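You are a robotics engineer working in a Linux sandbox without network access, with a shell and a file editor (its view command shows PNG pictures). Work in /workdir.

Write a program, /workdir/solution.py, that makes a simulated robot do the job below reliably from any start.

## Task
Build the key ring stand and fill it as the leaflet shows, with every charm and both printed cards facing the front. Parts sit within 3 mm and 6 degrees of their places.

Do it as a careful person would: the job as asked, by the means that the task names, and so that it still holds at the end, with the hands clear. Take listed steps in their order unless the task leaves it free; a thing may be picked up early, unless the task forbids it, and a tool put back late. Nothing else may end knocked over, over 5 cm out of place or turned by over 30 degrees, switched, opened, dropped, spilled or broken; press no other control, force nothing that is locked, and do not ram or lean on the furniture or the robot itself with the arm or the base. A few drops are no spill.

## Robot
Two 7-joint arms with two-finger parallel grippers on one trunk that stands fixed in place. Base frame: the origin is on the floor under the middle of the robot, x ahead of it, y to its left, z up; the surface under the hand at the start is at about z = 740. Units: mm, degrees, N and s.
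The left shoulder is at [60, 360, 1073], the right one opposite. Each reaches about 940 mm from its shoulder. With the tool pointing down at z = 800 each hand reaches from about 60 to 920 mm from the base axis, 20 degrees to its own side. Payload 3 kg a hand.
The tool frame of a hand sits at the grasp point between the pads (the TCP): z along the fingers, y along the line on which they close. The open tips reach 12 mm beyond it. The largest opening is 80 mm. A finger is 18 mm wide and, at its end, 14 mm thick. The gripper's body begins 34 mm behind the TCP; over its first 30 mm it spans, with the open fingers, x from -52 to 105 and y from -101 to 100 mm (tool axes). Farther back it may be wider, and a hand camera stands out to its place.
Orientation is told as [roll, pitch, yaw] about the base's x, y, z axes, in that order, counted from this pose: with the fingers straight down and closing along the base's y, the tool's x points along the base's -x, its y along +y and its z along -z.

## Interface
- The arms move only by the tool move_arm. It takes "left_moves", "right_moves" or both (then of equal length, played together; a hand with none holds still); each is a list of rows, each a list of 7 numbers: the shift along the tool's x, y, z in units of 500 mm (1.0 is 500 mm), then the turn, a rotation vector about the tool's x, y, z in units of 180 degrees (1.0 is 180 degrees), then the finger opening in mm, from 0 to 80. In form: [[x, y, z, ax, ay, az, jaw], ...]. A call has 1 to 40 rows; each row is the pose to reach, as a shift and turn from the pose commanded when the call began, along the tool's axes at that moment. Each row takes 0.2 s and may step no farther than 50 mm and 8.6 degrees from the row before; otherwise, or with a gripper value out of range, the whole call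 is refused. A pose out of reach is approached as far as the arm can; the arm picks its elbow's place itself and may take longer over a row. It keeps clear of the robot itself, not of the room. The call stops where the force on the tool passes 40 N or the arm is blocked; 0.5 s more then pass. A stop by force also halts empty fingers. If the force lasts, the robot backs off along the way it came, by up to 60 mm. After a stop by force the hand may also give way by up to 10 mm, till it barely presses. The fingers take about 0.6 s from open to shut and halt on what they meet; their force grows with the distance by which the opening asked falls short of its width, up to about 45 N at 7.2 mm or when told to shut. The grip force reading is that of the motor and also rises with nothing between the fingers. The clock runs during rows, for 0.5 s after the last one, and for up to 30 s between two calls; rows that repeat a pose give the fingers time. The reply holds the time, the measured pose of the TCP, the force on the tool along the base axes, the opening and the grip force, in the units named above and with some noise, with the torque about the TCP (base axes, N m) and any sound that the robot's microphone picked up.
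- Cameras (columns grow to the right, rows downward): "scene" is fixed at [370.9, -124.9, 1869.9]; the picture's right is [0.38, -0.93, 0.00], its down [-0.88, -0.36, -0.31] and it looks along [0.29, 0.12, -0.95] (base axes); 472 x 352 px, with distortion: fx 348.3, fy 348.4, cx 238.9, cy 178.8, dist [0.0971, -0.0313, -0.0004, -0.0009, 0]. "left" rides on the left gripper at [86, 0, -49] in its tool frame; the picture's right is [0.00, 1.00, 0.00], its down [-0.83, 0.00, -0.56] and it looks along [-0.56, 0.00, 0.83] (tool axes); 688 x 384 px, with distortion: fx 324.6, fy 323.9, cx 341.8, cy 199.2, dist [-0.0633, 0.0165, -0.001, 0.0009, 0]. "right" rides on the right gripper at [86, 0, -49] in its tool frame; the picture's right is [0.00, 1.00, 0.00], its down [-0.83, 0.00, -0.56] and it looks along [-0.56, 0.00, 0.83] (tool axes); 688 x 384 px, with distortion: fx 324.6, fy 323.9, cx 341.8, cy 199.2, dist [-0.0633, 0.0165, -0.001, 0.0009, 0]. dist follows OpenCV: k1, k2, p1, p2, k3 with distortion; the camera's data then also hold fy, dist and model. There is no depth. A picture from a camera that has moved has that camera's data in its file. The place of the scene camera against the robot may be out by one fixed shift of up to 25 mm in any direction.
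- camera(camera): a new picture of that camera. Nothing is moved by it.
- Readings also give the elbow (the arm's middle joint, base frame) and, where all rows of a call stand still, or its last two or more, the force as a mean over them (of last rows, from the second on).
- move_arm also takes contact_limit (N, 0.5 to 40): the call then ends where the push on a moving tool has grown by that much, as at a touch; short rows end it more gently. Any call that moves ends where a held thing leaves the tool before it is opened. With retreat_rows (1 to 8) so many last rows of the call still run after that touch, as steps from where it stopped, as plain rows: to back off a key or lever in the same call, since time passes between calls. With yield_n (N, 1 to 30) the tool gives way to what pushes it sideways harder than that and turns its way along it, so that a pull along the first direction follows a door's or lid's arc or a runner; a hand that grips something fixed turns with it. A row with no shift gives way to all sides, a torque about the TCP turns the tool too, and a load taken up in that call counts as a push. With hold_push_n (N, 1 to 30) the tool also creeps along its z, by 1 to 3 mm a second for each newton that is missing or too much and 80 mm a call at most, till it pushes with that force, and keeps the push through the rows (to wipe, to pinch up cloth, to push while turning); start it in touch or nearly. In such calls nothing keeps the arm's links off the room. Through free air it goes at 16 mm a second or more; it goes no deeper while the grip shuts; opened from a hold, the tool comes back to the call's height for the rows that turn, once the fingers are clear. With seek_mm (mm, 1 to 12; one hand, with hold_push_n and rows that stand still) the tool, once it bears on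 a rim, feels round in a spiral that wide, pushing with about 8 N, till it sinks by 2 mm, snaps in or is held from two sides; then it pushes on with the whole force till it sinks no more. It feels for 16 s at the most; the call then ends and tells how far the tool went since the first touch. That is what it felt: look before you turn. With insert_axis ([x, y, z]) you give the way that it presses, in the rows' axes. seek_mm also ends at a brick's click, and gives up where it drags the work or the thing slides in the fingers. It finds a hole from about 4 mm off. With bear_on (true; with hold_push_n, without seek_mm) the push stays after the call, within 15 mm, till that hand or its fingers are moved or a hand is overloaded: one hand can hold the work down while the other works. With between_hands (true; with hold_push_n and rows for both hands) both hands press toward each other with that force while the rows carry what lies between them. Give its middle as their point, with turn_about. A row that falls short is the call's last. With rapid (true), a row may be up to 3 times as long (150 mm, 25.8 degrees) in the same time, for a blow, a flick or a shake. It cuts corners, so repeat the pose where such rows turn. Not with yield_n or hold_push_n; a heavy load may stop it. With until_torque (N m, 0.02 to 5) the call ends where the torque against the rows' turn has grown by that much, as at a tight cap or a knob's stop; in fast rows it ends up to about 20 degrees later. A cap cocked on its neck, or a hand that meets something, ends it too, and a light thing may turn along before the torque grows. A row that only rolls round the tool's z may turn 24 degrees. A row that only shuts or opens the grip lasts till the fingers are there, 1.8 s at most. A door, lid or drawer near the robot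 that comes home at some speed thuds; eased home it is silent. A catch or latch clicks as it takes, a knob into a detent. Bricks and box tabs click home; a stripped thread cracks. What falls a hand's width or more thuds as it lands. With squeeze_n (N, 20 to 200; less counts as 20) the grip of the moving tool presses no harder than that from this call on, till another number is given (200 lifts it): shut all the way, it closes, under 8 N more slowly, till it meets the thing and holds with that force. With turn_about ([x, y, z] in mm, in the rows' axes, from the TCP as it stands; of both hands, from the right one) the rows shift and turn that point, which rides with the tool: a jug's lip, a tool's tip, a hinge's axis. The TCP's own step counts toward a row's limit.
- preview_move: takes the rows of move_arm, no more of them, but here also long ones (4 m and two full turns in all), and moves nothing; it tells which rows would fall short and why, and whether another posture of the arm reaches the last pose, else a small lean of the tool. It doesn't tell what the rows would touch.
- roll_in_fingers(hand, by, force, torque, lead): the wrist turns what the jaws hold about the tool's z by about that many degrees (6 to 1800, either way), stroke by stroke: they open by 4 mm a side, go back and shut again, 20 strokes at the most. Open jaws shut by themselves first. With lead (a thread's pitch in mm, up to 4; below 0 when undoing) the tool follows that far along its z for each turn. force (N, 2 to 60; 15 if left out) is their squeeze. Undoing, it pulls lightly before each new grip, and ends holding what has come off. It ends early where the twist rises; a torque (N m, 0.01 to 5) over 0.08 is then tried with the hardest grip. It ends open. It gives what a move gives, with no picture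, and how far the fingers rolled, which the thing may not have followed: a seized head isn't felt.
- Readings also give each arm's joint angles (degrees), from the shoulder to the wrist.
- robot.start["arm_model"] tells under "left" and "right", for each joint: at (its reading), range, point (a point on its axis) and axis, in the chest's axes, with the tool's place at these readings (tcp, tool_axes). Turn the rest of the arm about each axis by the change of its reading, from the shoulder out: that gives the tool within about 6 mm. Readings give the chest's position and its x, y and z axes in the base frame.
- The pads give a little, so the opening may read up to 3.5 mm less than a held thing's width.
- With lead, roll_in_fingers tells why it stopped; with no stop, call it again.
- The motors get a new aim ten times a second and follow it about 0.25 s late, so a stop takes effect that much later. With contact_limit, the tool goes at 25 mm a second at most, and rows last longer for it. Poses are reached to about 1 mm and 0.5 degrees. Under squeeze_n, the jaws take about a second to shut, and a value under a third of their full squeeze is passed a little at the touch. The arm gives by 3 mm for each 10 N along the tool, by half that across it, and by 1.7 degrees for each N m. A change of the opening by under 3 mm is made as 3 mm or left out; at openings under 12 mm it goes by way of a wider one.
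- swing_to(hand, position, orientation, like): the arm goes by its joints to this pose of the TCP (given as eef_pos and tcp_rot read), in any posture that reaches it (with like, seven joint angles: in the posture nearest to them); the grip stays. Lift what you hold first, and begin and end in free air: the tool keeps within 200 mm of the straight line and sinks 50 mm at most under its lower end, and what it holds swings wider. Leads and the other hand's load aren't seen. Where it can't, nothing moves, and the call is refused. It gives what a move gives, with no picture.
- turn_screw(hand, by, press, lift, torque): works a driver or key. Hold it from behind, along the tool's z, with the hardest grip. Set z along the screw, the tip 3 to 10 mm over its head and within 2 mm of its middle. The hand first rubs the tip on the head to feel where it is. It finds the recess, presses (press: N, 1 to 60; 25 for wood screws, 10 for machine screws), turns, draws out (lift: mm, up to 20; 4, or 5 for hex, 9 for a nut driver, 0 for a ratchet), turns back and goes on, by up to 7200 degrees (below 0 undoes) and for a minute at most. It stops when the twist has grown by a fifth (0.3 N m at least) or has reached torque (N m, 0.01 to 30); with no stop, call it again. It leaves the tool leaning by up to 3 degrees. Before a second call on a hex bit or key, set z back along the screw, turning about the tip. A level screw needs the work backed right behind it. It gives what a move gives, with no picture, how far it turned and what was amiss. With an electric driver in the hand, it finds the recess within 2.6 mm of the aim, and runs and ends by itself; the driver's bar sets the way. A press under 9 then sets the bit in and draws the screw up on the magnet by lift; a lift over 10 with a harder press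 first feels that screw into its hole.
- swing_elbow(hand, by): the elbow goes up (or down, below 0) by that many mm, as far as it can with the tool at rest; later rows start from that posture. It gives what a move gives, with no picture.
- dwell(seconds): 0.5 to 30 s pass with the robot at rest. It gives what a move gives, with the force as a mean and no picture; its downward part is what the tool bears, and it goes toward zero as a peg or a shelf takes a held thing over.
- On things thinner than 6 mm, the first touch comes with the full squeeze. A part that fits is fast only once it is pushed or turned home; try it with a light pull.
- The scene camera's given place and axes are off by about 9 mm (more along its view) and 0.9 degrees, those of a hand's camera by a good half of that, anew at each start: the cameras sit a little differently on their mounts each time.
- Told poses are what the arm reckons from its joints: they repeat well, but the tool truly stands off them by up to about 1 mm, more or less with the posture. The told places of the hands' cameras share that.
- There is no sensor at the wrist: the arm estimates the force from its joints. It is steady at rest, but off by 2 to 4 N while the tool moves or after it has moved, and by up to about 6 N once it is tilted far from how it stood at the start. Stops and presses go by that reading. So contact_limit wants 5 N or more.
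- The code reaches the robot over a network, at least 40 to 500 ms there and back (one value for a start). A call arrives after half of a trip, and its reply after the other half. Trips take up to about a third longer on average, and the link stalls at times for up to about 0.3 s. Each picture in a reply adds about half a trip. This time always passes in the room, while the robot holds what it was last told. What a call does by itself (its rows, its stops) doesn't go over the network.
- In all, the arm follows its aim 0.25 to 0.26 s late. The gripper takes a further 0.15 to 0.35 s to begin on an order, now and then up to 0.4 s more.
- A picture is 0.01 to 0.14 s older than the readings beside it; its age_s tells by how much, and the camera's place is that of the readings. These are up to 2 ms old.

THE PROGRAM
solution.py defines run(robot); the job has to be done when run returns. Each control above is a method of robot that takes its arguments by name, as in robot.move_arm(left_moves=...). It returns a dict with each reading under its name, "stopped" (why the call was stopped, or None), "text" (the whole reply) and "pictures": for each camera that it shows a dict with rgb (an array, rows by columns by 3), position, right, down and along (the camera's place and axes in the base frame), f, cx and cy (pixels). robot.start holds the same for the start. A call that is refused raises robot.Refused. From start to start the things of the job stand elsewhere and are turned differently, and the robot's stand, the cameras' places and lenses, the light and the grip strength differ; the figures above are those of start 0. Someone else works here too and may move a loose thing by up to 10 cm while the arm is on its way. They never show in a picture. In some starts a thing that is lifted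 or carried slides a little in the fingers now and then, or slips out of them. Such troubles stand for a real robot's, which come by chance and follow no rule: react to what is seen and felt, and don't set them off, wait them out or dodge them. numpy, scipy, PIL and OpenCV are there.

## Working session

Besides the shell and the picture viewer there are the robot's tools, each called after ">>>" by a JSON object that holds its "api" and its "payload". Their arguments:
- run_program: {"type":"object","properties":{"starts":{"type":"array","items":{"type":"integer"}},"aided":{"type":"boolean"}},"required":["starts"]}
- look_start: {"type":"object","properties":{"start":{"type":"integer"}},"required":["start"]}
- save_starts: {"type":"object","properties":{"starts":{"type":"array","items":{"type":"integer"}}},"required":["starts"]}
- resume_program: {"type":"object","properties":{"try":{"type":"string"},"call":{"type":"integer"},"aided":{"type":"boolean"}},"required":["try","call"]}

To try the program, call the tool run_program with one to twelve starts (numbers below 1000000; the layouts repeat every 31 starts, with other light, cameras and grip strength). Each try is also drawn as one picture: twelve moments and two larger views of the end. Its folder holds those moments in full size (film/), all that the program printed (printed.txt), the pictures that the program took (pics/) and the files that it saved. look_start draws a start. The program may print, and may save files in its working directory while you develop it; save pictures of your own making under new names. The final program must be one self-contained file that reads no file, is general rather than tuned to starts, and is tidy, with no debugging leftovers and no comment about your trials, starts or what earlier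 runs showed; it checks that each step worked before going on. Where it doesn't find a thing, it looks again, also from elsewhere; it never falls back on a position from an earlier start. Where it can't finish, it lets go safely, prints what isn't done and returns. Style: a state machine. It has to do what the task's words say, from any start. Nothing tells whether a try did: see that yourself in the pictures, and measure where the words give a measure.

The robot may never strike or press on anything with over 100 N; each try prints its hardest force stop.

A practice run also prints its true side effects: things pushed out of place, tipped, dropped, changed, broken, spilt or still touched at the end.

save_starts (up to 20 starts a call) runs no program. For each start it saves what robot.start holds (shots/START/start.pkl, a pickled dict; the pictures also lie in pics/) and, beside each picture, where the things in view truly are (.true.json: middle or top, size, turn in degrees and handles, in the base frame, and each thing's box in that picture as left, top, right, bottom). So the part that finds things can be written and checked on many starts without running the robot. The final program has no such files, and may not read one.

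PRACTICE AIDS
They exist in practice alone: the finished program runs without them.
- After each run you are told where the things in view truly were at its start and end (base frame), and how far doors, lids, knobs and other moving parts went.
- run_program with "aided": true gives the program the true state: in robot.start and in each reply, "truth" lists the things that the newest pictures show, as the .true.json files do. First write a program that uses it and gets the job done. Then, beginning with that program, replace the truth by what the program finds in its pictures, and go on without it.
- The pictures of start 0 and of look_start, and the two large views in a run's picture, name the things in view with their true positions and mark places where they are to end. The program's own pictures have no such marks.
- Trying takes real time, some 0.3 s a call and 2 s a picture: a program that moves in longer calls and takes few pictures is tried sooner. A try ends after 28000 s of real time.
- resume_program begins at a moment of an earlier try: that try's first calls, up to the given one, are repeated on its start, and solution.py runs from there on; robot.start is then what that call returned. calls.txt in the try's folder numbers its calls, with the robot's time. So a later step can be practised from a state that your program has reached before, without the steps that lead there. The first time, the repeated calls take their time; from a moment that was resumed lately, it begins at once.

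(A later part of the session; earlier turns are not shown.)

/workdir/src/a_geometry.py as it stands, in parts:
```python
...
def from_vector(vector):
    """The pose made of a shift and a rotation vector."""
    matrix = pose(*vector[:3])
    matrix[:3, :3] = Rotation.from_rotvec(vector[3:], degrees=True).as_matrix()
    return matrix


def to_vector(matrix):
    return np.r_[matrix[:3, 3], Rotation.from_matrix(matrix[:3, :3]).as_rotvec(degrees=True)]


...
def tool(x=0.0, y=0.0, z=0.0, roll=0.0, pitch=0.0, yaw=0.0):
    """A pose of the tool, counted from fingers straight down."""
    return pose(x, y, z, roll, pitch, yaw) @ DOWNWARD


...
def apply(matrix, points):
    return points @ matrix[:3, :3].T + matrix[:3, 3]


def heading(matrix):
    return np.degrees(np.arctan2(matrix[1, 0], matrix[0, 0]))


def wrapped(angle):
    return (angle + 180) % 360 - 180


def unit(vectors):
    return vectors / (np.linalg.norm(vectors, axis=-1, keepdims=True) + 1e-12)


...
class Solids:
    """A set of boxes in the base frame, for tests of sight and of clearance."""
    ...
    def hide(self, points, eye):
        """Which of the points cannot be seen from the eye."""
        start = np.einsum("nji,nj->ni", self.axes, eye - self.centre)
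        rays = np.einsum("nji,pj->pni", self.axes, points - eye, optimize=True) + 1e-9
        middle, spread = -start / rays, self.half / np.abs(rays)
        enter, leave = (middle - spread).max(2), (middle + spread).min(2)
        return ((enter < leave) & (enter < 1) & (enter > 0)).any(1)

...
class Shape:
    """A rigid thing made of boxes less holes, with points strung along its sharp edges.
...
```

>>> {"api": "run_program", "payload": {"starts": [0,1,5,13,19,21,28,16]}}

```text
start 0: the program ran to its end; ended at 16 s after 15 calls; force stops 0; side effects: none; picture: runs/011_start0/film.png
truly, at the start (base frame, mm): key ring stand base middle [711.0, -22.0, 759.0], turned 81.0 degrees; stepped side middle [795.0, -230.0, 802.0], turned -90.0 degrees; stepped side middle [795.0, -300.0, 802.0], turned -90.0 degrees; slotted rail middle [533.0, -331.0, 757.0], turned 90.0 degrees; slotted rail middle [629.0, -325.0, 761.0], turned -90.0 degrees; slotted rail middle [686.0, -325.0, 761.0], turned -90.0 degrees; carded pig key ring middle [659.0, 238.0, 791.0], turned -90.0 degrees; carded pig key ring middle [584.0, 302.0, 791.0], turned -90.0 degrees; carded pig key ring middle [734.0, 366.0, 791.0], turned -90.0 degrees; carded bear key ring middle [584.0, 174.0, 791.0], turned -90.0 degrees; carded bear key ring middle [734.0, 238.0, 791.0], turned -90.0 degrees; carded bear key ring middle [659.0, 366.0, 791.0], turned -90.0 degrees; carded cat key ring middle [584.0, 366.0, 791.0], turned -90.0 degrees; carded cat key ring middle [659.0, 174.0, 791.0], turned -90.0 degrees; carded cat key ring middle [734.0, 302.0, 791.0], turned -90.0 degrees; carded frog key ring middle [659.0, 302.0, 791.0], turned -90.0 degrees
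truly, at the end (base frame, mm): key ring stand base middle [711.0, -22.0, 759.0], turned 81.0 degrees; stepped side middle [795.0, -230.0, 802.0], turned -90.0 degrees; stepped side middle [795.0, -300.0, 802.0], turned -90.0 degrees; slotted rail middle [533.0, -331.0, 757.0], turned 90.0 degrees; slotted rail middle [629.0, -325.0, 761.0], turned -90.0 degrees; slotted rail middle [686.0, -325.0, 761.0], turned -90.0 degrees; carded pig key ring middle [659.0, 238.0, 791.0], turned -90.0 degrees; carded pig key ring middle [584.0, 302.0, 791.0], turned -90.0 degrees; carded pig key ring middle [734.0, 366.0, 791.0], turned -90.0 degrees; carded bear key ring middle [584.0, 174.0, 791.0], turned -90.0 degrees; carded bear key ring middle [734.0, 238.0, 791.0], turned -90.0 degrees; carded bear key ring middle [659.0, 366.0, 791.0], turned -90.0 degrees; carded cat key ring middle [584.0, 366.0, 791.0], turned -90.0 degrees; carded cat key ring middle [659.0, 174.0, 791.0], turned -90.0 degrees; carded cat key ring middle [734.0, 302.0, 791.0], turned -90.0 degrees; carded frog key ring middle [659.0, 302.0, 791.0], turned -90.0 degrees

start 1: the program ran to its end; ended at 15 s after 15 calls; force stops 0; side effects: none; picture: runs/011_start1/film.png
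truly, at the start (base frame, mm): key ring stand base middle [735.0, -30.0, 759.0], turned -90.0 degrees; stepped side middle [795.0, -230.0, 802.0], turned -90.0 degrees; stepped side middle [795.0, -300.0, 802.0], turned -90.0 degrees; slotted rail middle [540.0, -67.0, 760.0], turned 80.0 degrees; slotted rail middle [629.0, -325.0, 761.0], turned -90.0 degrees; slotted rail middle [686.0, -325.0, 761.0], turned -90.0 degrees; carded pig key ring middle [659.0, 238.0, 791.0], turned -90.0 degrees; carded pig key ring middle [584.0, 302.0, 791.0], turned -90.0 degrees; carded pig key ring middle [734.0, 366.0, 791.0], turned -90.0 degrees; carded bear key ring middle [584.0, 174.0, 791.0], turned -90.0 degrees; carded bear key ring middle [734.0, 238.0, 791.0], turned -90.0 degrees; carded bear key ring middle [659.0, 366.0, 791.0], turned -90.0 degrees; carded cat key ring middle [584.0, 366.0, 791.0], turned -90.0 degrees; carded cat key ring middle [659.0, 174.0, 791.0], turned -90.0 degrees; carded cat key ring middle [734.0, 302.0, 791.0], turned -90.0 degrees; carded frog key ring middle [659.0, 302.0, 791.0], turned -90.0 degrees
truly, at the end (base frame, mm): key ring stand base middle [735.0, -30.0, 759.0], turned -90.0 degrees; stepped side middle [795.0, -230.0, 802.0], turned -90.0 degrees; stepped side middle [795.0, -300.0, 802.0], turned -90.0 degrees; slotted rail middle [540.0, -67.0, 760.0], turned 80.0 degrees; slotted rail middle [629.0, -325.0, 761.0], turned -90.0 degrees; slotted rail middle [686.0, -325.0, 761.0], turned -90.0 degrees; carded pig key ring middle [659.0, 238.0, 791.0], turned -90.0 degrees; carded pig key ring middle [584.0, 302.0, 791.0], turned -90.0 degrees; carded pig key ring middle [734.0, 366.0, 791.0], turned -90.0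 degrees; carded bear key ring middle [584.0, 174.0, 791.0], turned -90.0 degrees; carded bear key ring middle [734.0, 238.0, 791.0], turned -90.0 degrees; carded bear key ring middle [659.0, 366.0, 791.0], turned -90.0 degrees; carded cat key ring middle [584.0, 366.0, 791.0], turned -90.0 degrees; carded cat key ring middle [659.0, 174.0, 791.0], turned -90.0 degrees; carded cat key ring middle [734.0, 302.0, 791.0], turned -90.0 degrees; carded frog key ring middle [659.0, 302.0, 791.0], turned -90.0 degrees

start 5: the program ran to its end; ended at 18 s after 15 calls; force stops 0; side effects: none; picture: runs/011_start5/film.png
truly, at the start (base frame, mm): key ring stand base middle [717.0, 16.0, 759.0], turned 14.0 degrees; stepped side middle [795.0, -180.0, 802.0], turned -90.0 degrees; stepped side middle [795.0, -250.0, 802.0], turned -90.0 degrees; slotted rail middle [533.0, -166.0, 756.0], turned 90.0 degrees; slotted rail middle [629.0, -275.0, 761.0], turned -90.0 degrees; slotted rail middle [686.0, -275.0, 761.0], turned -90.0 degrees; carded pig key ring middle [659.0, 288.0, 791.0], turned -90.0 degrees; carded pig key ring middle [584.0, 352.0, 791.0], turned -90.0 degrees; carded pig key ring middle [734.0, 416.0, 791.0], turned -90.0 degrees; carded bear key ring middle [584.0, 224.0, 791.0], turned -90.0 degrees; carded bear key ring middle [734.0, 288.0, 791.0], turned -90.0 degrees; carded bear key ring middle [659.0, 416.0, 791.0], turned -90.0 degrees; carded cat key ring middle [584.0, 416.0, 791.0], turned -90.0 degrees; carded cat key ring middle [659.0, 224.0, 791.0], turned -90.0 degrees; carded cat key ring middle [734.0, 352.0, 791.0], turned -90.0 degrees; carded frog key ring middle [659.0, 352.0, 791.0], turned -90.0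 degrees
truly, at the end (base frame, mm): key ring stand base middle [717.0, 16.0, 759.0], turned 14.0 degrees; stepped side middle [795.0, -180.0, 802.0], turned -90.0 degrees; stepped side middle [795.0, -250.0, 802.0], turned -90.0 degrees; slotted rail middle [533.0, -166.0, 756.0], turned 90.0 degrees; slotted rail middle [629.0, -275.0, 761.0], turned -90.0 degrees; slotted rail middle [686.0, -275.0, 761.0], turned -90.0 degrees; carded pig key ring middle [659.0, 288.0, 791.0], turned -90.0 degrees; carded pig key ring middle [584.0, 352.0, 791.0], turned -90.0 degrees; carded pig key ring middle [734.0, 416.0, 791.0], turned -90.0 degrees; carded bear key ring middle [584.0, 224.0, 791.0], turned -90.0 degrees; carded bear key ring middle [734.0, 288.0, 791.0], turned -90.0 degrees; carded bear key ring middle [659.0, 416.0, 791.0], turned -90.0 degrees; carded cat key ring middle [584.0, 416.0, 791.0], turned -90.0 degrees; carded cat key ring middle [659.0, 224.0, 791.0], turned -90.0 degrees; carded cat key ring middle [734.0, 352.0, 791.0], turned -90.0 degrees; carded frog key ring middle [659.0, 352.0, 791.0], turned -90.0 degrees

start 13: the program ran to its end; ended at 15 s after 15 calls; force stops 0; side effects: none; picture: runs/011_start13/film.png
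truly, at the start (base frame, mm): key ring stand base middle [768.0, -1.0, 759.0], turned 173.0 degrees; stepped side middle [845.0, -180.0, 802.0], turned -90.0 degrees; stepped side middle [845.0, -250.0, 802.0], turned -90.0 degrees; slotted rail middle [617.0, -304.0, 761.0], turned -99.0 degrees; slotted rail middle [679.0, -275.0, 761.0], turned -90.0 degrees; slotted rail middle [736.0, -275.0, 761.0], turned -90.0 degrees; carded pig key ring middle [709.0, 288.0, 791.0], turned -90.0 degrees; carded pig key ring middle [634.0, 352.0, 791.0], turned -90.0 degrees; carded pig key ring middle [784.0, 416.0, 791.0], turned -90.0 degrees; carded bear key ring middle [634.0, 224.0, 791.0], turned -90.0 degrees; carded bear key ring middle [784.0, 288.0, 791.0], turned -90.0 degrees; carded bear key ring middle [709.0, 416.0, 791.0], turned -90.0 degrees; carded cat key ring middle [634.0, 416.0, 791.0], turned -90.0 degrees; carded cat key ring middle [709.0, 224.0, 791.0], turned -90.0 degrees; carded cat key ring middle [784.0, 352.0, 791.0], turned -90.0 degrees; carded frog key ring middle [709.0, 352.0, 791.0], turned -90.0 degrees
truly, at the end (base frame, mm): key ring stand base middle [768.0, -1.0, 759.0], turned 173.0 degrees; stepped side middle [845.0, -180.0, 802.0], turned -90.0 degrees; stepped side middle [845.0, -250.0, 802.0], turned -90.0 degrees; slotted rail middle [617.0, -304.0, 761.0], turned -99.0 degrees; slotted rail middle [679.0, -275.0, 761.0], turned -90.0 degrees; slotted rail middle [736.0, -275.0, 761.0], turned -90.0 degrees; carded pig key ring middle [709.0, 288.0, 791.0], turned -90.0 degrees; carded pig key ring middle [634.0, 352.0, 791.0], turned -90.0 degrees; carded pig key ring middle [784.0, 416.0, 791.0], turned -90.0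 degrees; carded bear key ring middle [634.0, 224.0, 791.0], turned -90.0 degrees; carded bear key ring middle [784.0, 288.0, 791.0], turned -90.0 degrees; carded bear key ring middle [709.0, 416.0, 791.0], turned -90.0 degrees; carded cat key ring middle [634.0, 416.0, 791.0], turned -90.0 degrees; carded cat key ring middle [709.0, 224.0, 791.0], turned -90.0 degrees; carded cat key ring middle [784.0, 352.0, 791.0], turned -90.0 degrees; carded frog key ring middle [709.0, 352.0, 791.0], turned -90.0 degrees

start 19: the program ran to its end; ended at 15 s after 15 calls; force stops 0; side effects: none; picture: runs/011_start19/film.png
truly, at the start (base frame, mm): key ring stand base middle [635.0, -62.0, 758.0], turned 0.0 degrees; stepped side middle [795.0, -280.0, 802.0], turned -90.0 degrees; stepped side middle [795.0, -350.0, 802.0], turned -90.0 degrees; slotted rail middle [572.0, -375.0, 761.0], turned -90.0 degrees; slotted rail middle [629.0, -375.0, 761.0], turned -90.0 degrees; slotted rail middle [686.0, -375.0, 761.0], turned -90.0 degrees; carded pig key ring middle [659.0, 188.0, 791.0], turned -90.0 degrees; carded pig key ring middle [584.0, 252.0, 791.0], turned -90.0 degrees; carded pig key ring middle [734.0, 316.0, 791.0], turned -90.0 degrees; carded bear key ring middle [584.0, 124.0, 791.0], turned -90.0 degrees; carded bear key ring middle [734.0, 188.0, 791.0], turned -90.0 degrees; carded bear key ring middle [659.0, 316.0, 791.0], turned -90.0 degrees; carded cat key ring middle [584.0, 316.0, 791.0], turned -90.0 degrees; carded cat key ring middle [659.0, 124.0, 791.0], turned -90.0 degrees; carded cat key ring middle [734.0, 252.0, 791.0], turned -90.0 degrees; carded frog key ring middle [659.0, 252.0, 791.0], turned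 -90.0 degrees
truly, at the end (base frame, mm): key ring stand base middle [635.0, -62.0, 758.0], turned 0.0 degrees; stepped side middle [795.0, -280.0, 802.0], turned -90.0 degrees; stepped side middle [795.0, -350.0, 802.0], turned -90.0 degrees; slotted rail middle [572.0, -375.0, 761.0], turned -90.0 degrees; slotted rail middle [629.0, -375.0, 761.0], turned -90.0 degrees; slotted rail middle [686.0, -375.0, 761.0], turned -90.0 degrees; carded pig key ring middle [659.0, 188.0, 791.0], turned -90.0 degrees; carded pig key ring middle [584.0, 252.0, 791.0], turned -90.0 degrees; carded pig key ring middle [734.0, 316.0, 791.0], turned -90.0 degrees; carded bear key ring middle [584.0, 124.0, 791.0], turned -90.0 degrees; carded bear key ring middle [734.0, 188.0, 791.0], turned -90.0 degrees; carded bear key ring middle [659.0, 316.0, 791.0], turned -90.0 degrees; carded cat key ring middle [584.0, 316.0, 791.0], turned -90.0 degrees; carded cat key ring middle [659.0, 124.0, 791.0], turned -90.0 degrees; carded cat key ring middle [734.0, 252.0, 791.0], turned -90.0 degrees; carded frog key ring middle [659.0, 252.0, 791.0], turned -90.0 degrees

start 21: the program ran to its end; ended at 17 s after 15 calls; force stops 0; side effects: none; picture: runs/011_start21/film.png
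truly, at the start (base frame, mm): key ring stand base middle [714.0, -34.0, 759.0], turned 84.0 degrees; stepped side middle [795.0, -230.0, 802.0], turned -90.0 degrees; stepped side middle [795.0, -300.0, 802.0], turned -90.0 degrees; slotted rail middle [558.0, -357.0, 761.0], turned 103.0 degrees; slotted rail middle [629.0, -325.0, 761.0], turned -90.0 degrees; slotted rail middle [686.0, -325.0, 761.0], turned -90.0 degrees; carded pig key ring middle [659.0, 238.0, 791.0], turned -90.0 degrees; carded pig key ring middle [584.0, 302.0, 791.0], turned -90.0 degrees; carded pig key ring middle [734.0, 366.0, 791.0], turned -90.0 degrees; carded bear key ring middle [584.0, 174.0, 791.0], turned -90.0 degrees; carded bear key ring middle [734.0, 238.0, 791.0], turned -90.0 degrees; carded bear key ring middle [659.0, 366.0, 791.0], turned -90.0 degrees; carded cat key ring middle [584.0, 366.0, 791.0], turned -90.0 degrees; carded cat key ring middle [659.0, 174.0, 791.0], turned -90.0 degrees; carded cat key ring middle [734.0, 302.0, 791.0], turned -90.0 degrees; carded frog key ring middle [659.0, 302.0, 791.0], turned -90.0 degrees
truly, at the end (base frame, mm): key ring stand base middle [714.0, -34.0, 759.0], turned 84.0 degrees; stepped side middle [795.0, -230.0, 802.0], turned -90.0 degrees; stepped side middle [795.0, -300.0, 802.0], turned -90.0 degrees; slotted rail middle [558.0, -357.0, 761.0], turned 103.0 degrees; slotted rail middle [629.0, -325.0, 761.0], turned -90.0 degrees; slotted rail middle [686.0, -325.0, 761.0], turned -90.0 degrees; carded pig key ring middle [659.0, 238.0, 791.0], turned -90.0 degrees; carded pig key ring middle [584.0, 302.0, 791.0], turned -90.0 degrees; carded pig key ring middle [734.0, 366.0, 791.0], turned -90.0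 degrees; carded bear key ring middle [584.0, 174.0, 791.0], turned -90.0 degrees; carded bear key ring middle [734.0, 238.0, 791.0], turned -90.0 degrees; carded bear key ring middle [659.0, 366.0, 791.0], turned -90.0 degrees; carded cat key ring middle [584.0, 366.0, 791.0], turned -90.0 degrees; carded cat key ring middle [659.0, 174.0, 791.0], turned -90.0 degrees; carded cat key ring middle [734.0, 302.0, 791.0], turned -90.0 degrees; carded frog key ring middle [659.0, 302.0, 791.0], turned -90.0 degrees

start 28: the program ran to its end; ended at 16 s after 15 calls; force stops 0; side effects: none; picture: runs/011_start28/film.png
truly, at the start (base frame, mm): key ring stand base middle [735.0, -25.0, 759.0], turned -90.0 degrees; stepped side middle [794.0, -225.0, 802.0], turned -90.0 degrees; stepped side middle [794.0, -295.0, 802.0], turned -90.0 degrees; slotted rail middle [571.0, -320.0, 761.0], turned -90.0 degrees; slotted rail middle [628.0, -320.0, 761.0], turned -90.0 degrees; slotted rail middle [685.0, -320.0, 761.0], turned -90.0 degrees; carded pig key ring middle [660.0, 243.0, 791.0], turned -90.0 degrees; carded pig key ring middle [585.0, 307.0, 791.0], turned -90.0 degrees; carded pig key ring middle [735.0, 371.0, 791.0], turned -90.0 degrees; carded bear key ring middle [584.0, 179.0, 791.0], turned -90.0 degrees; carded bear key ring middle [735.0, 243.0, 791.0], turned -90.0 degrees; carded bear key ring middle [660.0, 371.0, 791.0], turned -90.0 degrees; carded cat key ring middle [585.0, 371.0, 791.0], turned -90.0 degrees; carded cat key ring middle [659.0, 179.0, 791.0], turned -90.0 degrees; carded cat key ring middle [735.0, 307.0, 791.0], turned -90.0 degrees; carded frog key ring middle [660.0, 307.0, 791.0], turned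 -90.0 degrees
truly, at the end (base frame, mm): key ring stand base middle [735.0, -25.0, 759.0], turned -90.0 degrees; stepped side middle [794.0, -225.0, 802.0], turned -90.0 degrees; stepped side middle [794.0, -295.0, 802.0], turned -90.0 degrees; slotted rail middle [571.0, -320.0, 761.0], turned -90.0 degrees; slotted rail middle [628.0, -320.0, 761.0], turned -90.0 degrees; slotted rail middle [685.0, -320.0, 761.0], turned -90.0 degrees; carded pig key ring middle [660.0, 243.0, 791.0], turned -90.0 degrees; carded pig key ring middle [585.0, 307.0, 791.0], turned -90.0 degrees; carded pig key ring middle [735.0, 371.0, 791.0], turned -90.0 degrees; carded bear key ring middle [584.0, 179.0, 791.0], turned -90.0 degrees; carded bear key ring middle [735.0, 243.0, 791.0], turned -90.0 degrees; carded bear key ring middle [660.0, 371.0, 791.0], turned -90.0 degrees; carded cat key ring middle [585.0, 371.0, 791.0], turned -90.0 degrees; carded cat key ring middle [659.0, 179.0, 791.0], turned -90.0 degrees; carded cat key ring middle [735.0, 307.0, 791.0], turned -90.0 degrees; carded frog key ring middle [660.0, 307.0, 791.0], turned -90.0 degrees

start 16: the program ran to its end; ended at 18 s after 15 calls; force stops 0; side effects: none; picture: runs/011_start16/film.png
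truly, at the start (base frame, mm): key ring stand base middle [735.0, -30.0, 759.0], turned -90.0 degrees; stepped side middle [795.0, -230.0, 802.0], turned -90.0 degrees; stepped side middle [795.0, -300.0, 802.0], turned -90.0 degrees; slotted rail middle [564.0, -216.0, 761.0], turned -97.0 degrees; slotted rail middle [633.0, -359.0, 761.0], turned 93.0 degrees; slotted rail middle [686.0, -325.0, 761.0], turned -90.0 degrees; carded pig key ring middle [659.0, 238.0, 791.0], turned -90.0 degrees; carded pig key ring middle [584.0, 302.0, 791.0], turned -90.0 degrees; carded pig key ring middle [734.0, 366.0, 791.0], turned -90.0 degrees; carded bear key ring middle [584.0, 174.0, 791.0], turned -90.0 degrees; carded bear key ring middle [734.0, 238.0, 791.0], turned -90.0 degrees; carded bear key ring middle [659.0, 366.0, 791.0], turned -90.0 degrees; carded cat key ring middle [584.0, 366.0, 791.0], turned -90.0 degrees; carded cat key ring middle [659.0, 174.0, 791.0], turned -90.0 degrees; carded cat key ring middle [734.0, 302.0, 791.0], turned -90.0 degrees; carded frog key ring middle [659.0, 302.0, 791.0], turned -90.0 degrees
truly, at the end (base frame, mm): key ring stand base middle [735.0, -30.0, 759.0], turned -90.0 degrees; stepped side middle [795.0, -230.0, 802.0], turned -90.0 degrees; stepped side middle [795.0, -300.0, 802.0], turned -90.0 degrees; slotted rail middle [564.0, -216.0, 761.0], turned -97.0 degrees; slotted rail middle [633.0, -359.0, 761.0], turned 93.0 degrees; slotted rail middle [686.0, -325.0, 761.0], turned -90.0 degrees; carded pig key ring middle [659.0, 238.0, 791.0], turned -90.0 degrees; carded pig key ring middle [584.0, 302.0, 791.0], turned -90.0 degrees; carded pig key ring middle [734.0, 366.0, 791.0], turned -90.0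 degrees; carded bear key ring middle [584.0, 174.0, 791.0], turned -90.0 degrees; carded bear key ring middle [734.0, 238.0, 791.0], turned -90.0 degrees; carded bear key ring middle [659.0, 366.0, 791.0], turned -90.0 degrees; carded cat key ring middle [584.0, 366.0, 791.0], turned -90.0 degrees; carded cat key ring middle [659.0, 174.0, 791.0], turned -90.0 degrees; carded cat key ring middle [734.0, 302.0, 791.0], turned -90.0 degrees; carded frog key ring middle [659.0, 302.0, 791.0], turned -90.0 degrees
```

```bash
cd /workdir; cat > src/b_kit.py <<'EOF'
# ------------------------------------------------------------------------------------- the kit
# The frame of the stand lies in the middle of the base's top, x to the back and y to the left.
# A part has its origin where it meets the rim of its seat; a rail has it on its top.

BOARD_Z = 749.0
DECK_Z = BOARD_Z + 20          # top of the base, of the parts holder and of the card rack
SEAT_DEPTH = 12.0              # of every slot and hole
STEPS = ((-48.0, 14.0), (0.0, 42.0), (48.0, 70.0))     # x and height, from the front
COLUMNS = {"yellow": 85.5, "blue": 28.5, "red": -28.5, "white": -85.5}
RACK_ROWS = (-112.5, -37.5, 37.5, 112.5)
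RACK_COLUMNS = (-96.0, -32.0, 32.0, 96.0)


def slot(x, y, across, along):
    return box((x - across / 2, x + across / 2), (y - along / 2, y + along / 2), (-SEAT_DEPTH, 0))


def card(width, height, lumps=()):
    """Its print faces -x."""
    return Shape([box(1, width / 2, (-SEAT_DEPTH, height - SEAT_DEPTH))], lumps=lumps, spacing=2.0)


BASE = Shape([box(102, 125, (-20, 0))],
             [slot(0, 85, 81, 10), slot(0, -85, 81, 10), slot(82, 0, 17, 17), slot(-88, 0, 3.2, 61.5)])
SIDE = Shape([box(40, 4.5, (-SEAT_DEPTH, 0))]
             + [box((max(x - 24, -68), min(x + 24, 68)), 4.5, (0, top)) for x, top in STEPS]
             + [box((x - 6, x + 6), 4.5, (top, top + 9)) for x, top in STEPS], spacing=2.0)
POST = Shape([box(8, 8, (-SEAT_DEPTH, 158)), box(8, 68, (158, 176))])
RAIL = Shape([box(13, 120, (-24, 0))], [slot(0, y, 4, 48.5) for y in COLUMNS.values()])
SIGN = card(130, 56)
PRICE_CARD = card(60, 38)
KEY_RING = card(46, 66, lumps=[box((-10, -1), 11, (4, 26)), box((-4, -1), 9, (26, 41))])
HOLDER = Shape([box(50, 108, (-20, 0))], [slot(0, 89, 81, 10), slot(0, 19, 81, 10), slot(0, -61, 17, 17)])
RACK = Shape([box((x - 11, x + 11), 128, (-20, 0)) for x in RACK_ROWS] + [box(112.5, 128, (-20, -12))])


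class Part:
    """A thing that lies loose (no carrier), sits in another thing, or is held by an arm."""

    def __init__(self, name, shape, local, carrier=None):
        self.name, self.shape, self.local, self.carrier = name, shape, local, carrier

    @property
    def pose(self):
        return self.local if self.carrier is None else self.carrier.pose @ self.local

    def rides_on(self, other):
        carrier = self.carrier
        return self is other or carrier is other or (isinstance(carrier, Part) and carrier.rides_on(other))

    @property
    def root(self):
        return self.carrier.root if isinstance(self.carrier, Part) else self


def hand_boxes(gap):
    """The room that a hand takes up, in its tool frame."""
    half = gap / 2
    fingers = [box(width, sorted((side * half, side * (half + thickness))), height)
               for side in (-1, 1)
               for width, thickness, height in ((9, 14, (-7, 12)), (10.5, 19, (-15, -7)), (10.5, 24, (-34, -15)))]
    return [*fingers, box(19, 101, (-107, -34)), box((-52, -30), 17, (-80, -44)),
            box((76, 106), 14, (-80, -49)), box((19, 91), 9, (-100, -62)),
            box(44, 44, (-260, -108)), box(26, (-90, 101), (-150, -107))]


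EOF
cat > src/c_vision.py <<'EOF'
# -------------------------------------------------------------------------------------- vision

class Picture:
    """A picture of a hand camera; the camera's told pose is put right by the arm's calibration."""

    def __init__(self, data, arm):
        self.arm, self.hand, self.gap = arm, arm.pose, arm.gap
        self.rgb = data["rgb"].astype(np.float32)
        self.focal = np.array([data["f"], data.get("fy", data["f"])])
        self.centre = np.array([data["cx"], data["cy"]])
        self.distortion = data.get("dist", np.zeros(5))
        self.told = pose(*data["position"])
        axes = np.array([data["right"], data["down"], data["along"]], float).T
        self.told[:3, :3] = Rotation.from_matrix(axes).as_matrix()
        smooth = cv2.GaussianBlur(self.rgb, (0, 0), 0.6)
        self.slopes = [cv2.Sobel(smooth, cv2.CV_32F, *order, scale=1 / 8) for order in ((1, 0), (0, 1))]

    @property
    def camera(self):
        return self.told @ self.arm.calibration

    def project(self, points):
        """Pixel places of points, and whether they lie in the picture."""
        local = apply(inv(self.camera), points)
        depth = np.maximum(local[..., 2], 1.0)
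        x, y = np.clip(local[..., 0] / depth, -3, 3), np.clip(local[..., 1] / depth, -3, 3)
        k1, k2, p1, p2, k3 = self.distortion
        r = x * x + y * y
        radial = 1 + r * (k1 + r * (k2 + r * k3))
        bent = np.stack([x * radial + 2 * p1 * x * y + p2 * (r + 2 * x * x),
                         y * radial + 2 * p2 * x * y + p1 * (r + 2 * y * y)], -1)
        pixels = bent * self.focal + self.centre
        size = np.array(self.rgb.shape[1::-1])
        return pixels, (local[..., 2] > 10) & ((pixels > 3) & (pixels < size - 4)).all(-1) & (r < 2)

    def fingers(self):
        return self.hand, [corners + [[-1.5], [1.5]] for corners in hand_boxes(self.gap)[:6]]

    def occluders(self, parts):
        return Solids([self.fingers()] + [(part.pose, part.shape.bulk) for part in parts])


def sample(image, pixels, method=cv2.INTER_LINEAR):
    pixels = pixels.astype(np.float32)
    return cv2.remap(image, pixels[..., 0], pixels[..., 1], method, borderMode=cv2.BORDER_REPLICATE)


class Edges:
    """The edge points of one part that a picture should show, and how they move in it."""

    def __init__(self, picture, part, occluders):
        self.picture, self.part = picture, part
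        shape, frame, eye = part.shape, part.pose, picture.camera[:3, 3]
        sight = apply(inv(frame), eye) - shape.points
        scale = picture.focal[0] / np.linalg.norm(sight, axis=1)
        facing = np.einsum("nfk,nk->nf", shape.normals, unit(sight))
        wide_faces = (facing * shape.widths * scale[:, None] > 2.5).all(1)
        outline = (facing > 0).sum(1) == 1
        sideways = np.abs((unit(sight) * shape.along).sum(1)) < 0.96
        points = apply(frame, shape.points)
        keep = np.flatnonzero((outline | wide_faces) & sideways & picture.project(points)[1])
        keep = keep[~occluders.hide(apply(frame, (shape.points + 0.1 * shape.normals.sum(1))[keep]), eye)]
        self.points = points[keep]
        self.pixels = picture.project(self.points)[0]
        motion = np.stack([picture.project(self.points + 0.01 * axis)[0] - self.pixels for axis in np.eye(3)], -1)
        self.tangent = unit(np.einsum("nik,nk->ni", motion, shape.along[keep] @ frame[:3, :3].T))
        self.normal = self.tangent[:, ::-1] * [1, -1]
        self.gradient = np.einsum("ni,nik->nk", self.normal, motion) / 0.01

    def jacobian(self, frame):
        """Pixels across the edge for each mm and degree of motion in the given frame."""
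        turning = np.radians(np.cross(self.points - frame[:3, 3], self.gradient))
        return np.c_[self.gradient @ frame[:3, :3], turning @ frame[:3, :3]]

    def strength(self, offsets):
        """How strong a like-directed edge is at these offsets across each point, from 0 to 1."""
        if not len(self.points):
            return np.zeros((0, len(offsets)))
        pixels = self.pixels[:, None] + offsets[:, None] * self.normal[:, None]
        du, dv = (sample(slope, pixels, cv2.INTER_CUBIC) for slope in self.picture.slopes)
        across, along = (np.linalg.norm(du * way[:, None, :1] + dv * way[:, None, 1:], axis=2)
                         for way in (self.normal, self.tangent))
        contrast = np.maximum(np.sqrt(np.maximum(across ** 2 - 2 * along ** 2, 0)) - 1.0, 0)
        return contrast / (contrast + 8.0)


def nearest_peaks(strength, offsets, expected, window):
    """For each point the offset and strength of the best edge near the expected offset."""
    before, here, after = strength[:, :-2], strength[:, 1:-1], strength[:, 2:]
    merit = np.where((here > before) & (here >= after), here, 0)
    merit = merit * np.exp(-0.5 * ((offsets[1:-1] - expected[:, None]) / window) ** 2)
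    rows, best = np.arange(len(strength)), merit.argmax(1)
    a, b, c = before[rows, best], here[rows, best], after[rows, best]
    between = np.clip(0.5 * (a - c) / np.minimum(a - 2 * b + c, -1e-9), -0.5, 0.5)
    found = merit[rows, best] > 0.02
    return offsets[1 + best] + between * (offsets[1] - offsets[0]), np.where(found, b, 0)


def best_step(jacobian, strength, offsets):
    """Searches the whole range of doubt (one unit per unknown) for the step that meets most edges."""
    random = np.random.default_rng(0)
    rows = random.permutation(len(jacobian))[:700]
    jacobian, strength = jacobian[rows], strength[rows]
    mean, spread = np.zeros(jacobian.shape[1]), np.eye(jacobian.shape[1])
    for blur in (4, 3, 3, 2, 2, 1, 1):
        steps = random.multivariate_normal(mean, spread, 1200)
        columns = np.rint((steps @ jacobian.T - offsets[0]) / (offsets[1] - offsets[0])).astype(int)
        met = gaussian_filter1d(strength, blur, axis=1)[np.arange(len(rows)), columns.clip(0, len(offsets) - 1)]
        elite = steps[np.argsort(0.2 * (steps ** 2).sum(1) - met.sum(1))[:30]]
        mean, spread = elite.mean(0), 2 * np.cov(elite.T) + 1e-4 * np.eye(len(mean))
    return elite[0]


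def fit(pictures, parts, doubts, camera_doubt=None, search=True):
    """Moves parts, each with all that rides on it, until their edges lie on those of the pictures.

    doubts maps each free part to the likely error of its pose along and about its own axes. With
    camera_doubt the calibration of the pictures' camera is fitted along with them.
    """
    arm, free = pictures[0].arm, list(doubts)
    priors = [part.local for part in free] + [arm.calibration]
    scale = np.concatenate([*doubts.values(), np.zeros(6) if camera_doubt is None else camera_doubt])
    total = np.zeros(len(scale))
    for searching in ([True] if search else []) + [False, False]:
        found, blocks = [], []
        for picture in pictures:
            occluders = picture.occluders(parts)
            for part in parts:
                if any(part.rides_on(mover) for mover in free):
                    edges = Edges(picture, part, occluders)
                    found.append(edges)
                    blocks.append(np.hstack([edges.jacobian(mover.pose) * part.rides_on(mover) for mover in free]
                                            + [-edges.jacobian(picture.camera)]))
        jacobian = np.vstack(blocks) * scale
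        if len(jacobian) < 6:
            return
        reach = np.clip(3 * np.percentile(np.linalg.norm(jacobian, axis=1), 90), 6, 45) if searching else 6
        offsets = np.arange(-reach, reach, 0.5)
        strength = np.vstack([edges.strength(offsets) for edges in found])
        step = best_step(jacobian, strength, offsets) if searching else np.zeros(len(scale))
        for window in (2.0, 1.5, 1.0, 1.0):
            measured, weight = nearest_peaks(strength, offsets, jacobian @ step, window)
            weight = 2 * weight / (1 + (2 * (measured - jacobian @ step) / window) ** 2)
            normal = jacobian.T @ (jacobian * weight[:, None]) + np.eye(len(scale))
            step = np.linalg.solve(normal, jacobian.T @ (weight * measured) - total)
        total += step
        *locals_, arm.calibration = (prior @ from_vector(change)
                                     for prior, change in zip(priors, (total * scale).reshape(-1, 6)))
        for part, local in zip(free, locals_):
            part.local = local


def support(pictures, parts, wanted):
    """The share of the wanted parts' visible edge points that have an edge right on them."""
    offsets, hits = np.arange(-3, 3.1, 0.5), []
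    for picture in pictures:
        occluders = picture.occluders(parts)
        for part in wanted:
            strength = Edges(picture, part, occluders).strength(offsets)
            measured, weight = nearest_peaks(strength, offsets, np.zeros(len(strength)), 1.0)
            hits.extend((np.abs(measured) < 1.0) & (weight > 0.15))
    return float(np.mean(hits)) if len(hits) >= 10 else 0.0


EOF
cat > devlib.py <<'EOF'
import pickle,glob,json,time,sys,re
import numpy as np,cv2
np.set_printoptions(precision=2,suppress=True,linewidth=170)
for _f in sorted(glob.glob('/workdir/src/[a-y]_*.py')): exec(compile(open(_f).read(),_f,'exec'))
class FakeArm:
    def __init__(s,side): s.side=side;s.calibration=np.eye(4)
def mkpic(rep,arm):
    arm.pose=tool(*rep[arm.side+'_eef_pos'],*rep[arm.side+'_tcp_rot']);arm.gap=rep[arm.side+'_finger_gap']
    return Picture(rep['pictures'][arm.side],arm)
def loadlog(path,skip=0):
    log=pickle.load(open(path,'rb'));A={s:FakeArm(s) for s in('left','right')}
    return [mkpic(r,A[s]) for r in log[skip:] for s in A if s in r.get('pictures',{})],A
def overlay(p,parts,s=2,only=None,crop=None):
    im=cv2.resize(p.rgb.clip(0,255).astype(np.uint8),None,fx=s,fy=s,interpolation=cv2.INTER_CUBIC);occ=p.occluders(parts)
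    off=np.arange(-3,3.1,.5)
    for part in only or parts:
        e=Edges(p,part,occ);st=e.strength(off);m,w=nearest_peaks(st,off,np.zeros(len(st)),1.)
        for q,ok in zip(e.pixels,(abs(m)<1)&(w>.15)):
            cv2.circle(im,tuple(np.round(((q+.5)*s-.5)*16).astype(int).tolist()),12,(0,255,0) if ok else (255,0,255),-1,cv2.LINE_AA,4)
    if crop: im=im[int(crop[1]*s):int(crop[3]*s),int(crop[0]*s):int(crop[2]*s)]
    return im
def save(n,im): cv2.imwrite(n,np.ascontiguousarray(im[:,:,::-1]) if im.ndim==3 else im)
def tile(ims,c=2):
    ims=list(ims)+[ims[0]*0]*(-len(ims)%c)
    return np.vstack([np.hstack(ims[i:i+c]) for i in range(0,len(ims),c)])
def truth(start):
    T={}
    for f in glob.glob(f'/workdir/shots/{start%31}/pics/*.true.json'):
        for t in json.load(open(f))['things']: T[(t['name'],tuple(t['centre']))]=t
    return list(T.values())
def ortho(p,frame,w,h,s=2):
    g=np.stack(np.meshgrid(np.arange(-w*s,w*s)/s,np.arange(-h*s,h*s)/s,indexing='xy'),-1);g=np.concatenate([g,0*g[...,:1]],-1)
    px,ok=p.project(apply(frame,g));return (sample(p.rgb,px,cv2.INTER_CUBIC)*ok[...,None]).clip(0,255).astype(np.uint8)
EOF
cat > t1.py <<'EOF'
from devlib import *
for st in (0,1,5,13,19,21,28,16):
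    P,A=loadlog(f'runs/011_start{st}/log.pkl',1)
    t=[t for t in truth(st) if 'stand base' in t['name']][0]
    for side in A:
        base=Part('base',BASE,pose(t['centre'][0]+3,t['centre'][1]-3,DECK_Z,yaw=t['yaw']+91))
        Q=[p for p in P if p.arm.side==side];t0=time.time()
        fit(Q,[base],{base:[4,4,.3,.05,.05,1.5]},[3,3,3,.4,.4,.4])
        fit(Q,[base],{base:[4,4,.3,.05,.05,1.5]},[3,3,3,.4,.4,.4],search=False)
        print(st,side,to_vector(base.pose)[:3]-t['centre']-[0,0,10],round(wrapped(heading(base.pose)-t['yaw']-90),2),to_vector(A[side].calibration),[round(support([p],[base],[base]),2) for p in Q],'%.1fs'%(time.time()-t0))
    if st==13: save('v/a.png',tile([overlay(p,[base],1) for p in P]))
EOF
python t1.py
```

```text
Traceback (most recent call last):
  File "/workdir/t1.py", line 3, in <module>
    P,A=loadlog(f'runs/011_start{st}/log.pkl',1)
        ~~~~~~~^^^^^^^^^^^^^^^^^^^^^^^^^^^^^^^^^
  File "/workdir/devlib.py", line 12, in loadlog
    return [mkpic(r,A[s]) for r in log[skip:] for s in A if s in r.get('pictures',{})],A
            ~~~~~^^^^^^^^
  File "/workdir/devlib.py", line 8, in mkpic
    arm.pose=tool(*rep[arm.side+'_eef_pos'],*rep[arm.side+'_tcp_rot']);arm.gap=rep[arm.side+'_finger_gap']
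                   ~~~^^^^^^^^^^^^^^^^^^^^^
KeyError: 'left_eef_pos'
```

View /workdir/v/a.png

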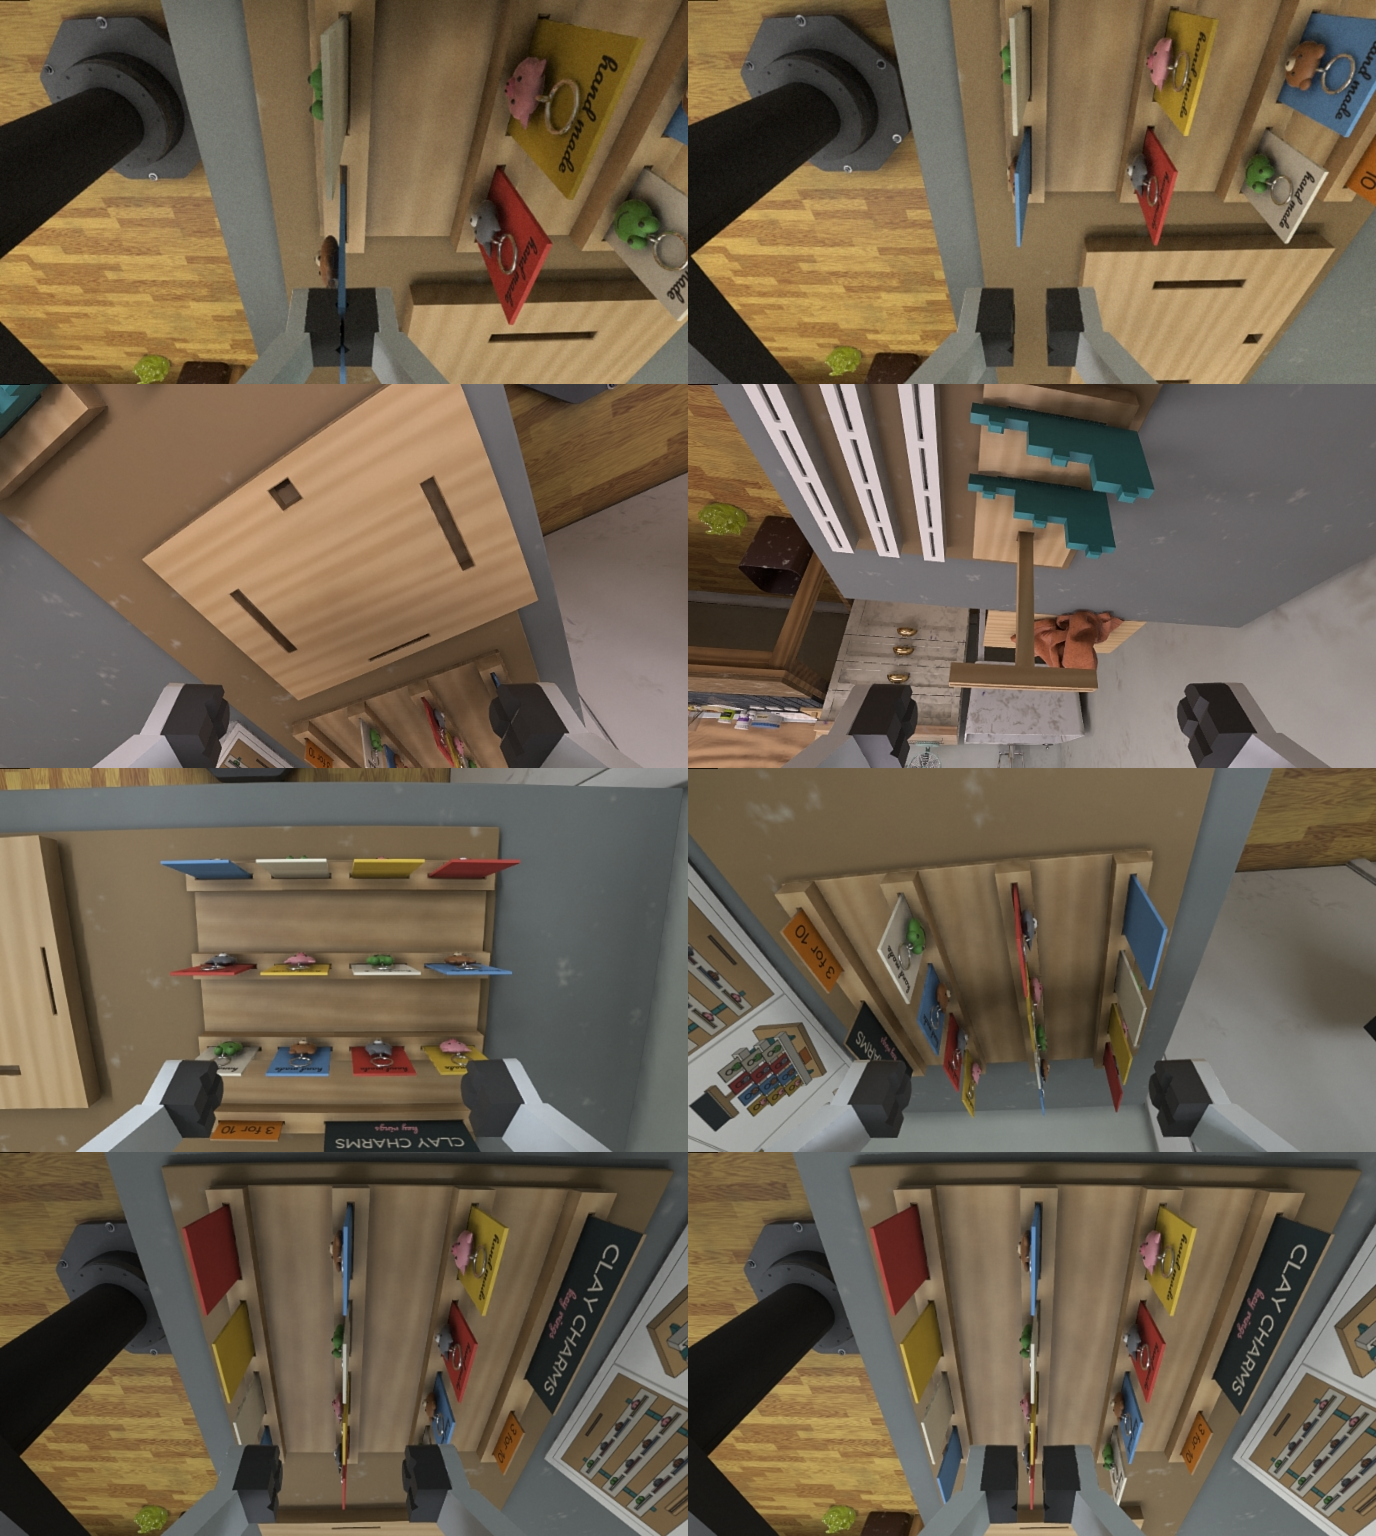

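```bash
cd /workdir; python - <<'EOF'
s=open('src/c_vision.py').read()
s=s.replace('''class Picture:
''','''def told_pose(data):
    """The pose of a camera as the robot tells it."""
    matrix = pose(*data["position"])
    axes = np.array([data["right"], data["down"], data["along"]], float).T
    matrix[:3, :3] = Rotation.from_matrix(axes).as_matrix()
    return matrix


class Picture:
''')
s=s.replace('''        self.arm, self.hand, self.gap = arm, arm.pose, arm.gap
''','''        self.arm, self.gap, self.told = arm, arm.gap, told_pose(data)
        self.hand = self.told @ inv(arm.mount)
''')
s=s.replace('''        self.told = pose(*data["position"])
        axes = np.array([data["right"], data["down"], data["along"]], float).T
        self.told[:3, :3] = Rotation.from_matrix(axes).as_matrix()
''','')
open('src/c_vision.py','w').write(s)
s=open('devlib.py').read()
a=s.index('class FakeArm');b=s.index('def overlay')
s=s[:a]+'''class FakeArm:
    def __init__(s,side,st,gap=12):
        s.side=side;s.calibration=np.eye(4);s.gap=gap
        s.mount=inv(tool(*st[side+'_eef_pos'],*st[side+'_tcp_rot']))@told_pose(st['pictures'][side])
def loadlog(path,skip=0):
    log=pickle.load(open(path,'rb'));A={s:FakeArm(s,log[0]) for s in('left','right')}
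    return [Picture(r['pictures'][s],A[s]) for r in log[skip:] for s in A if s in r.get('pictures',{})],A
'''+s[b:]
open('devlib.py','w').write(s)
EOF
python t1.py && python -c "
import cv2
im=cv2.imread('/workdir/v/a.png');cv2.imwrite('/workdir/v/a.png',cv2.resize(im,None,fx=.75,fy=.75,interpolation=cv2.INTER_AREA))"
```

```text
0 left [-0.3   1.22  0.01] 0.23 [-7.88 -1.24  3.64 -0.02  0.16  0.06] [0.77, 0.99, 0.78, 0.91, 0.92] 0.3s
0 right [ 0.67  0.46 -0.06] 0.23 [ 0.3  -0.61 -6.37 -0.23 -0.42 -0.12] [0.88, 1.0, 0.93, 0.87, 0.98] 0.2s
1 left [ 1.6   0.1  -0.02] 0.13 [-0.29  4.18 -1.23 -0.12  0.57 -0.07] [0.81, 1.0, 0.86, 0.89, 0.94] 0.2s
1 right [-0.9  -1.19 -0.04] -0.12 [-3.54  5.55  0.27  0.38 -0.48 -0.19] [0.8, 1.0, 0.88, 0.84, 0.96] 0.2s
5 left [ 0.32 -1.3  -0.04] -0.1 [ 0.6  -0.56 -7.63 -0.6   0.31  0.18] [0.81, 1.0, 0.95, 0.86, 0.79] 0.2s
5 right [-1.56  0.15  0.05] -0.13 [ 3.02  0.7   4.07 -0.17  0.77  0.26] [0.81, 0.0, 0.84, 0.86, 0.85] 0.2s
13 left [-1.1   0.53  0.05] 0.48 [-8.22  1.31  8.62 -0.81 -0.27  0.08] [0.87, 1.0, 0.84, 0.93, 0.9] 0.3s
13 right [ 0.29  1.4  -0.04] 0.42 [-0.05  3.29 -1.07 -0.38 -0.09 -0.06] [0.83, 0.41, 0.89, 0.88, 0.82] 0.3s
19 left [ 0.64 -0.38  1.05] 0.09 [-2.27 -1.9   4.96 -0.28  0.24  0.1 ] [0.78, 0.0, 0.86, 0.82, 0.85] 0.3s
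19 right [-0.7  -2.    1.05] 0.24 [-2.2   2.49  6.88  0.11  0.05 -0.09] [0.87, 1.0, 0.92, 0.89, 0.86] 0.3s
21 left [ 1.43  1.03 -0.04] -0.19 [ 2.85  1.72 -6.24  0.14 -0.01  0.  ] [0.77, 1.0, 0.8, 0.85, 0.88] 0.3s
21 right [-0.49 -1.87 -0.  ] -0.3 [ 2.44 -4.97 -3.54  0.23 -0.07  0.03] [0.88, 0.99, 0.94, 0.9, 0.95] 0.3s
28 left [0.93 2.03 0.17] -0.06 [ 1.32 -1.69 16.89 -0.1  -0.07 -0.41] [0.8, 1.0, 0.87, 0.88, 0.89] 0.2s
28 right [ 1.09 -1.26 -0.04] -0.14 [-1.44  2.41 -3.24 -0.09  0.27  0.01] [0.78, 1.0, 0.86, 0.85, 0.91] 0.2s
16 left [-1.43  0.09 -0.05] -0.11 [ 3.85 -1.23 -3.29  0.07  0.21 -0.19] [0.84, 1.0, 0.8, 0.95, 0.89] 0.3s
16 right [0.84 0.08 0.03] 0.01 [ 1.87 -5.47 -2.4  -0.35  0.24  0.32] [0.8, 1.0, 0.85, 0.86, 0.94] 0.3s
```

```bash
cd /workdir; cat >> devlib.py <<'EOF'
def calibrated(st,run='011'):
    P,A=loadlog(f'runs/{run}_start{st}/log.pkl',1)
    t=[t for t in truth(st) if 'stand base' in t['name']][0]
    for side in A:
        base=Part('base',BASE,pose(t['centre'][0],t['centre'][1],DECK_Z,yaw=t['yaw']+90))
        Q=[p for p in P if p.arm.side==side]
        for k in (1,0): fit(Q,[base],{base:[4,4,.3,.05,.05,1.5]},[4,4,8,.5,.5,.5],search=k)
    return P,A,base
def gridded(im,w,h,s,step=10):
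    im=im.copy()
    for k in range(-30,31):
        u=int((k*step+w)*s);v=int((k*step+h)*s)
        if 0<=u<im.shape[1]: im[:6,u]=(0,255,255);im[::4,u]=(0,255,255) if k%5==0 else im[::4,u]
        if 0<=v<im.shape[0]: im[v,:6]=(0,255,255);im[v,::4]=(0,255,255) if k%5==0 else im[v,::4]
    return im
EOF
cat > t2.py <<'EOF'
from devlib import *
P,A,base=calibrated(1)
holder=Part('holder',HOLDER,pose(795,-319,DECK_Z));rack=Part('rack',RACK,pose(702.5,270,DECK_Z))
parts=[base,holder,rack]+[Part('side',SIDE,pose(0,y),holder) for y in (89,19)]+[Part('post',POST,pose(0,-61,yaw=90),holder)]
parts+=[Part('card',KEY_RING,pose(x,y,pitch=-3.3),rack) for x in RACK_ROWS[:3] for y in RACK_COLUMNS]+[Part('sign',SIGN,pose(112.5,50),rack),Part('price',PRICE_CARD,pose(112.5,-85),rack)]
parts+=[Part('rail',RAIL,pose(x,-325,773)) for x in (629,686)]
R=[p for p in P if p.arm.side=='right'];L=[p for p in P if p.arm.side=='left']
fit(R,parts,{holder:[3,3,.3,.05,.05,1]});fit(L,parts,{rack:[3,3,.3,.05,.05,1]});print(to_vector(holder.pose),to_vector(rack.pose))
for q in parts[3:]:
    Q=L if q.root is rack else R;o=q.local
    fit(Q,parts,{q:[1,1,1,1,1,1]});print(q.name,to_vector(inv(o)@q.local),round(support(Q,parts,[q]),2))
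save('v/a.png',np.vstack([np.hstack([overlay(R[1],parts,2,crop=(170,0,520,300)),overlay(R[2],parts,2,crop=(330,0,680,300))]),np.hstack([overlay(L[1],parts,2,crop=(150,0,500,300)),overlay(L[2],parts,2,crop=(330,0,680,300))])]))
EOF
python t2.py
```

```text
[ 793.45 -320.31  769.02   -0.02    0.03   -0.09] [702.81 270.12 770.61   0.13  -0.05   0.16]
side [ 0.29 -0.   -0.47 -0.02 -0.27  0.03] 0.86
side [ 0.37 -0.41 -0.95 -0.18 -0.11 -0.11] 0.88
post [-0.08 -0.11  0.13  0.06 -0.02 -0.03] 0.96
card [ 0.02 -0.06  0.56 -0.03 -0.18 -0.04] 0.9
card [-0.21  0.22  0.37  0.38  0.1  -0.13] 0.9
card [ 1.05  0.26  0.08 -0.09 -0.38  3.01] 0.86
card [ 0.21 -0.16 -1.54 -0.65  0.73  1.43] 0.85
card [-0.22  0.03  0.27 -0.02  0.12 -0.15] 0.87
card [-0.22  0.04  0.45  0.22  0.19 -0.08] 0.83
card [-0.37 -0.17  0.37 -0.09  0.43  0.01] 0.9
card [-0.32  0.03  0.28  0.1   0.31  0.19] 0.88
card [ 0.24 -0.23  0.36 -0.25 -0.21 -0.05] 0.95
card [0.02 0.08 0.56 0.31 0.06 0.44] 0.91
card [-0.04  0.09  0.56 -0.38  0.23 -0.69] 0.87
card [-0.04  0.04  0.76  0.14  0.04 -0.02] 0.93
sign [ 0.07 -0.07 -2.99 -0.99 -0.5  -0.9 ] 0.97
price [ 0.24 -0.11 -0.92  0.45 -0.32  0.28] 0.86
rail [-1.59 -1.02 -0.27  0.01  0.78 -0.1 ] 0.94
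rail [-1.56 -1.1  -0.19 -0.04 -1.43 -0.11] 0.92
```

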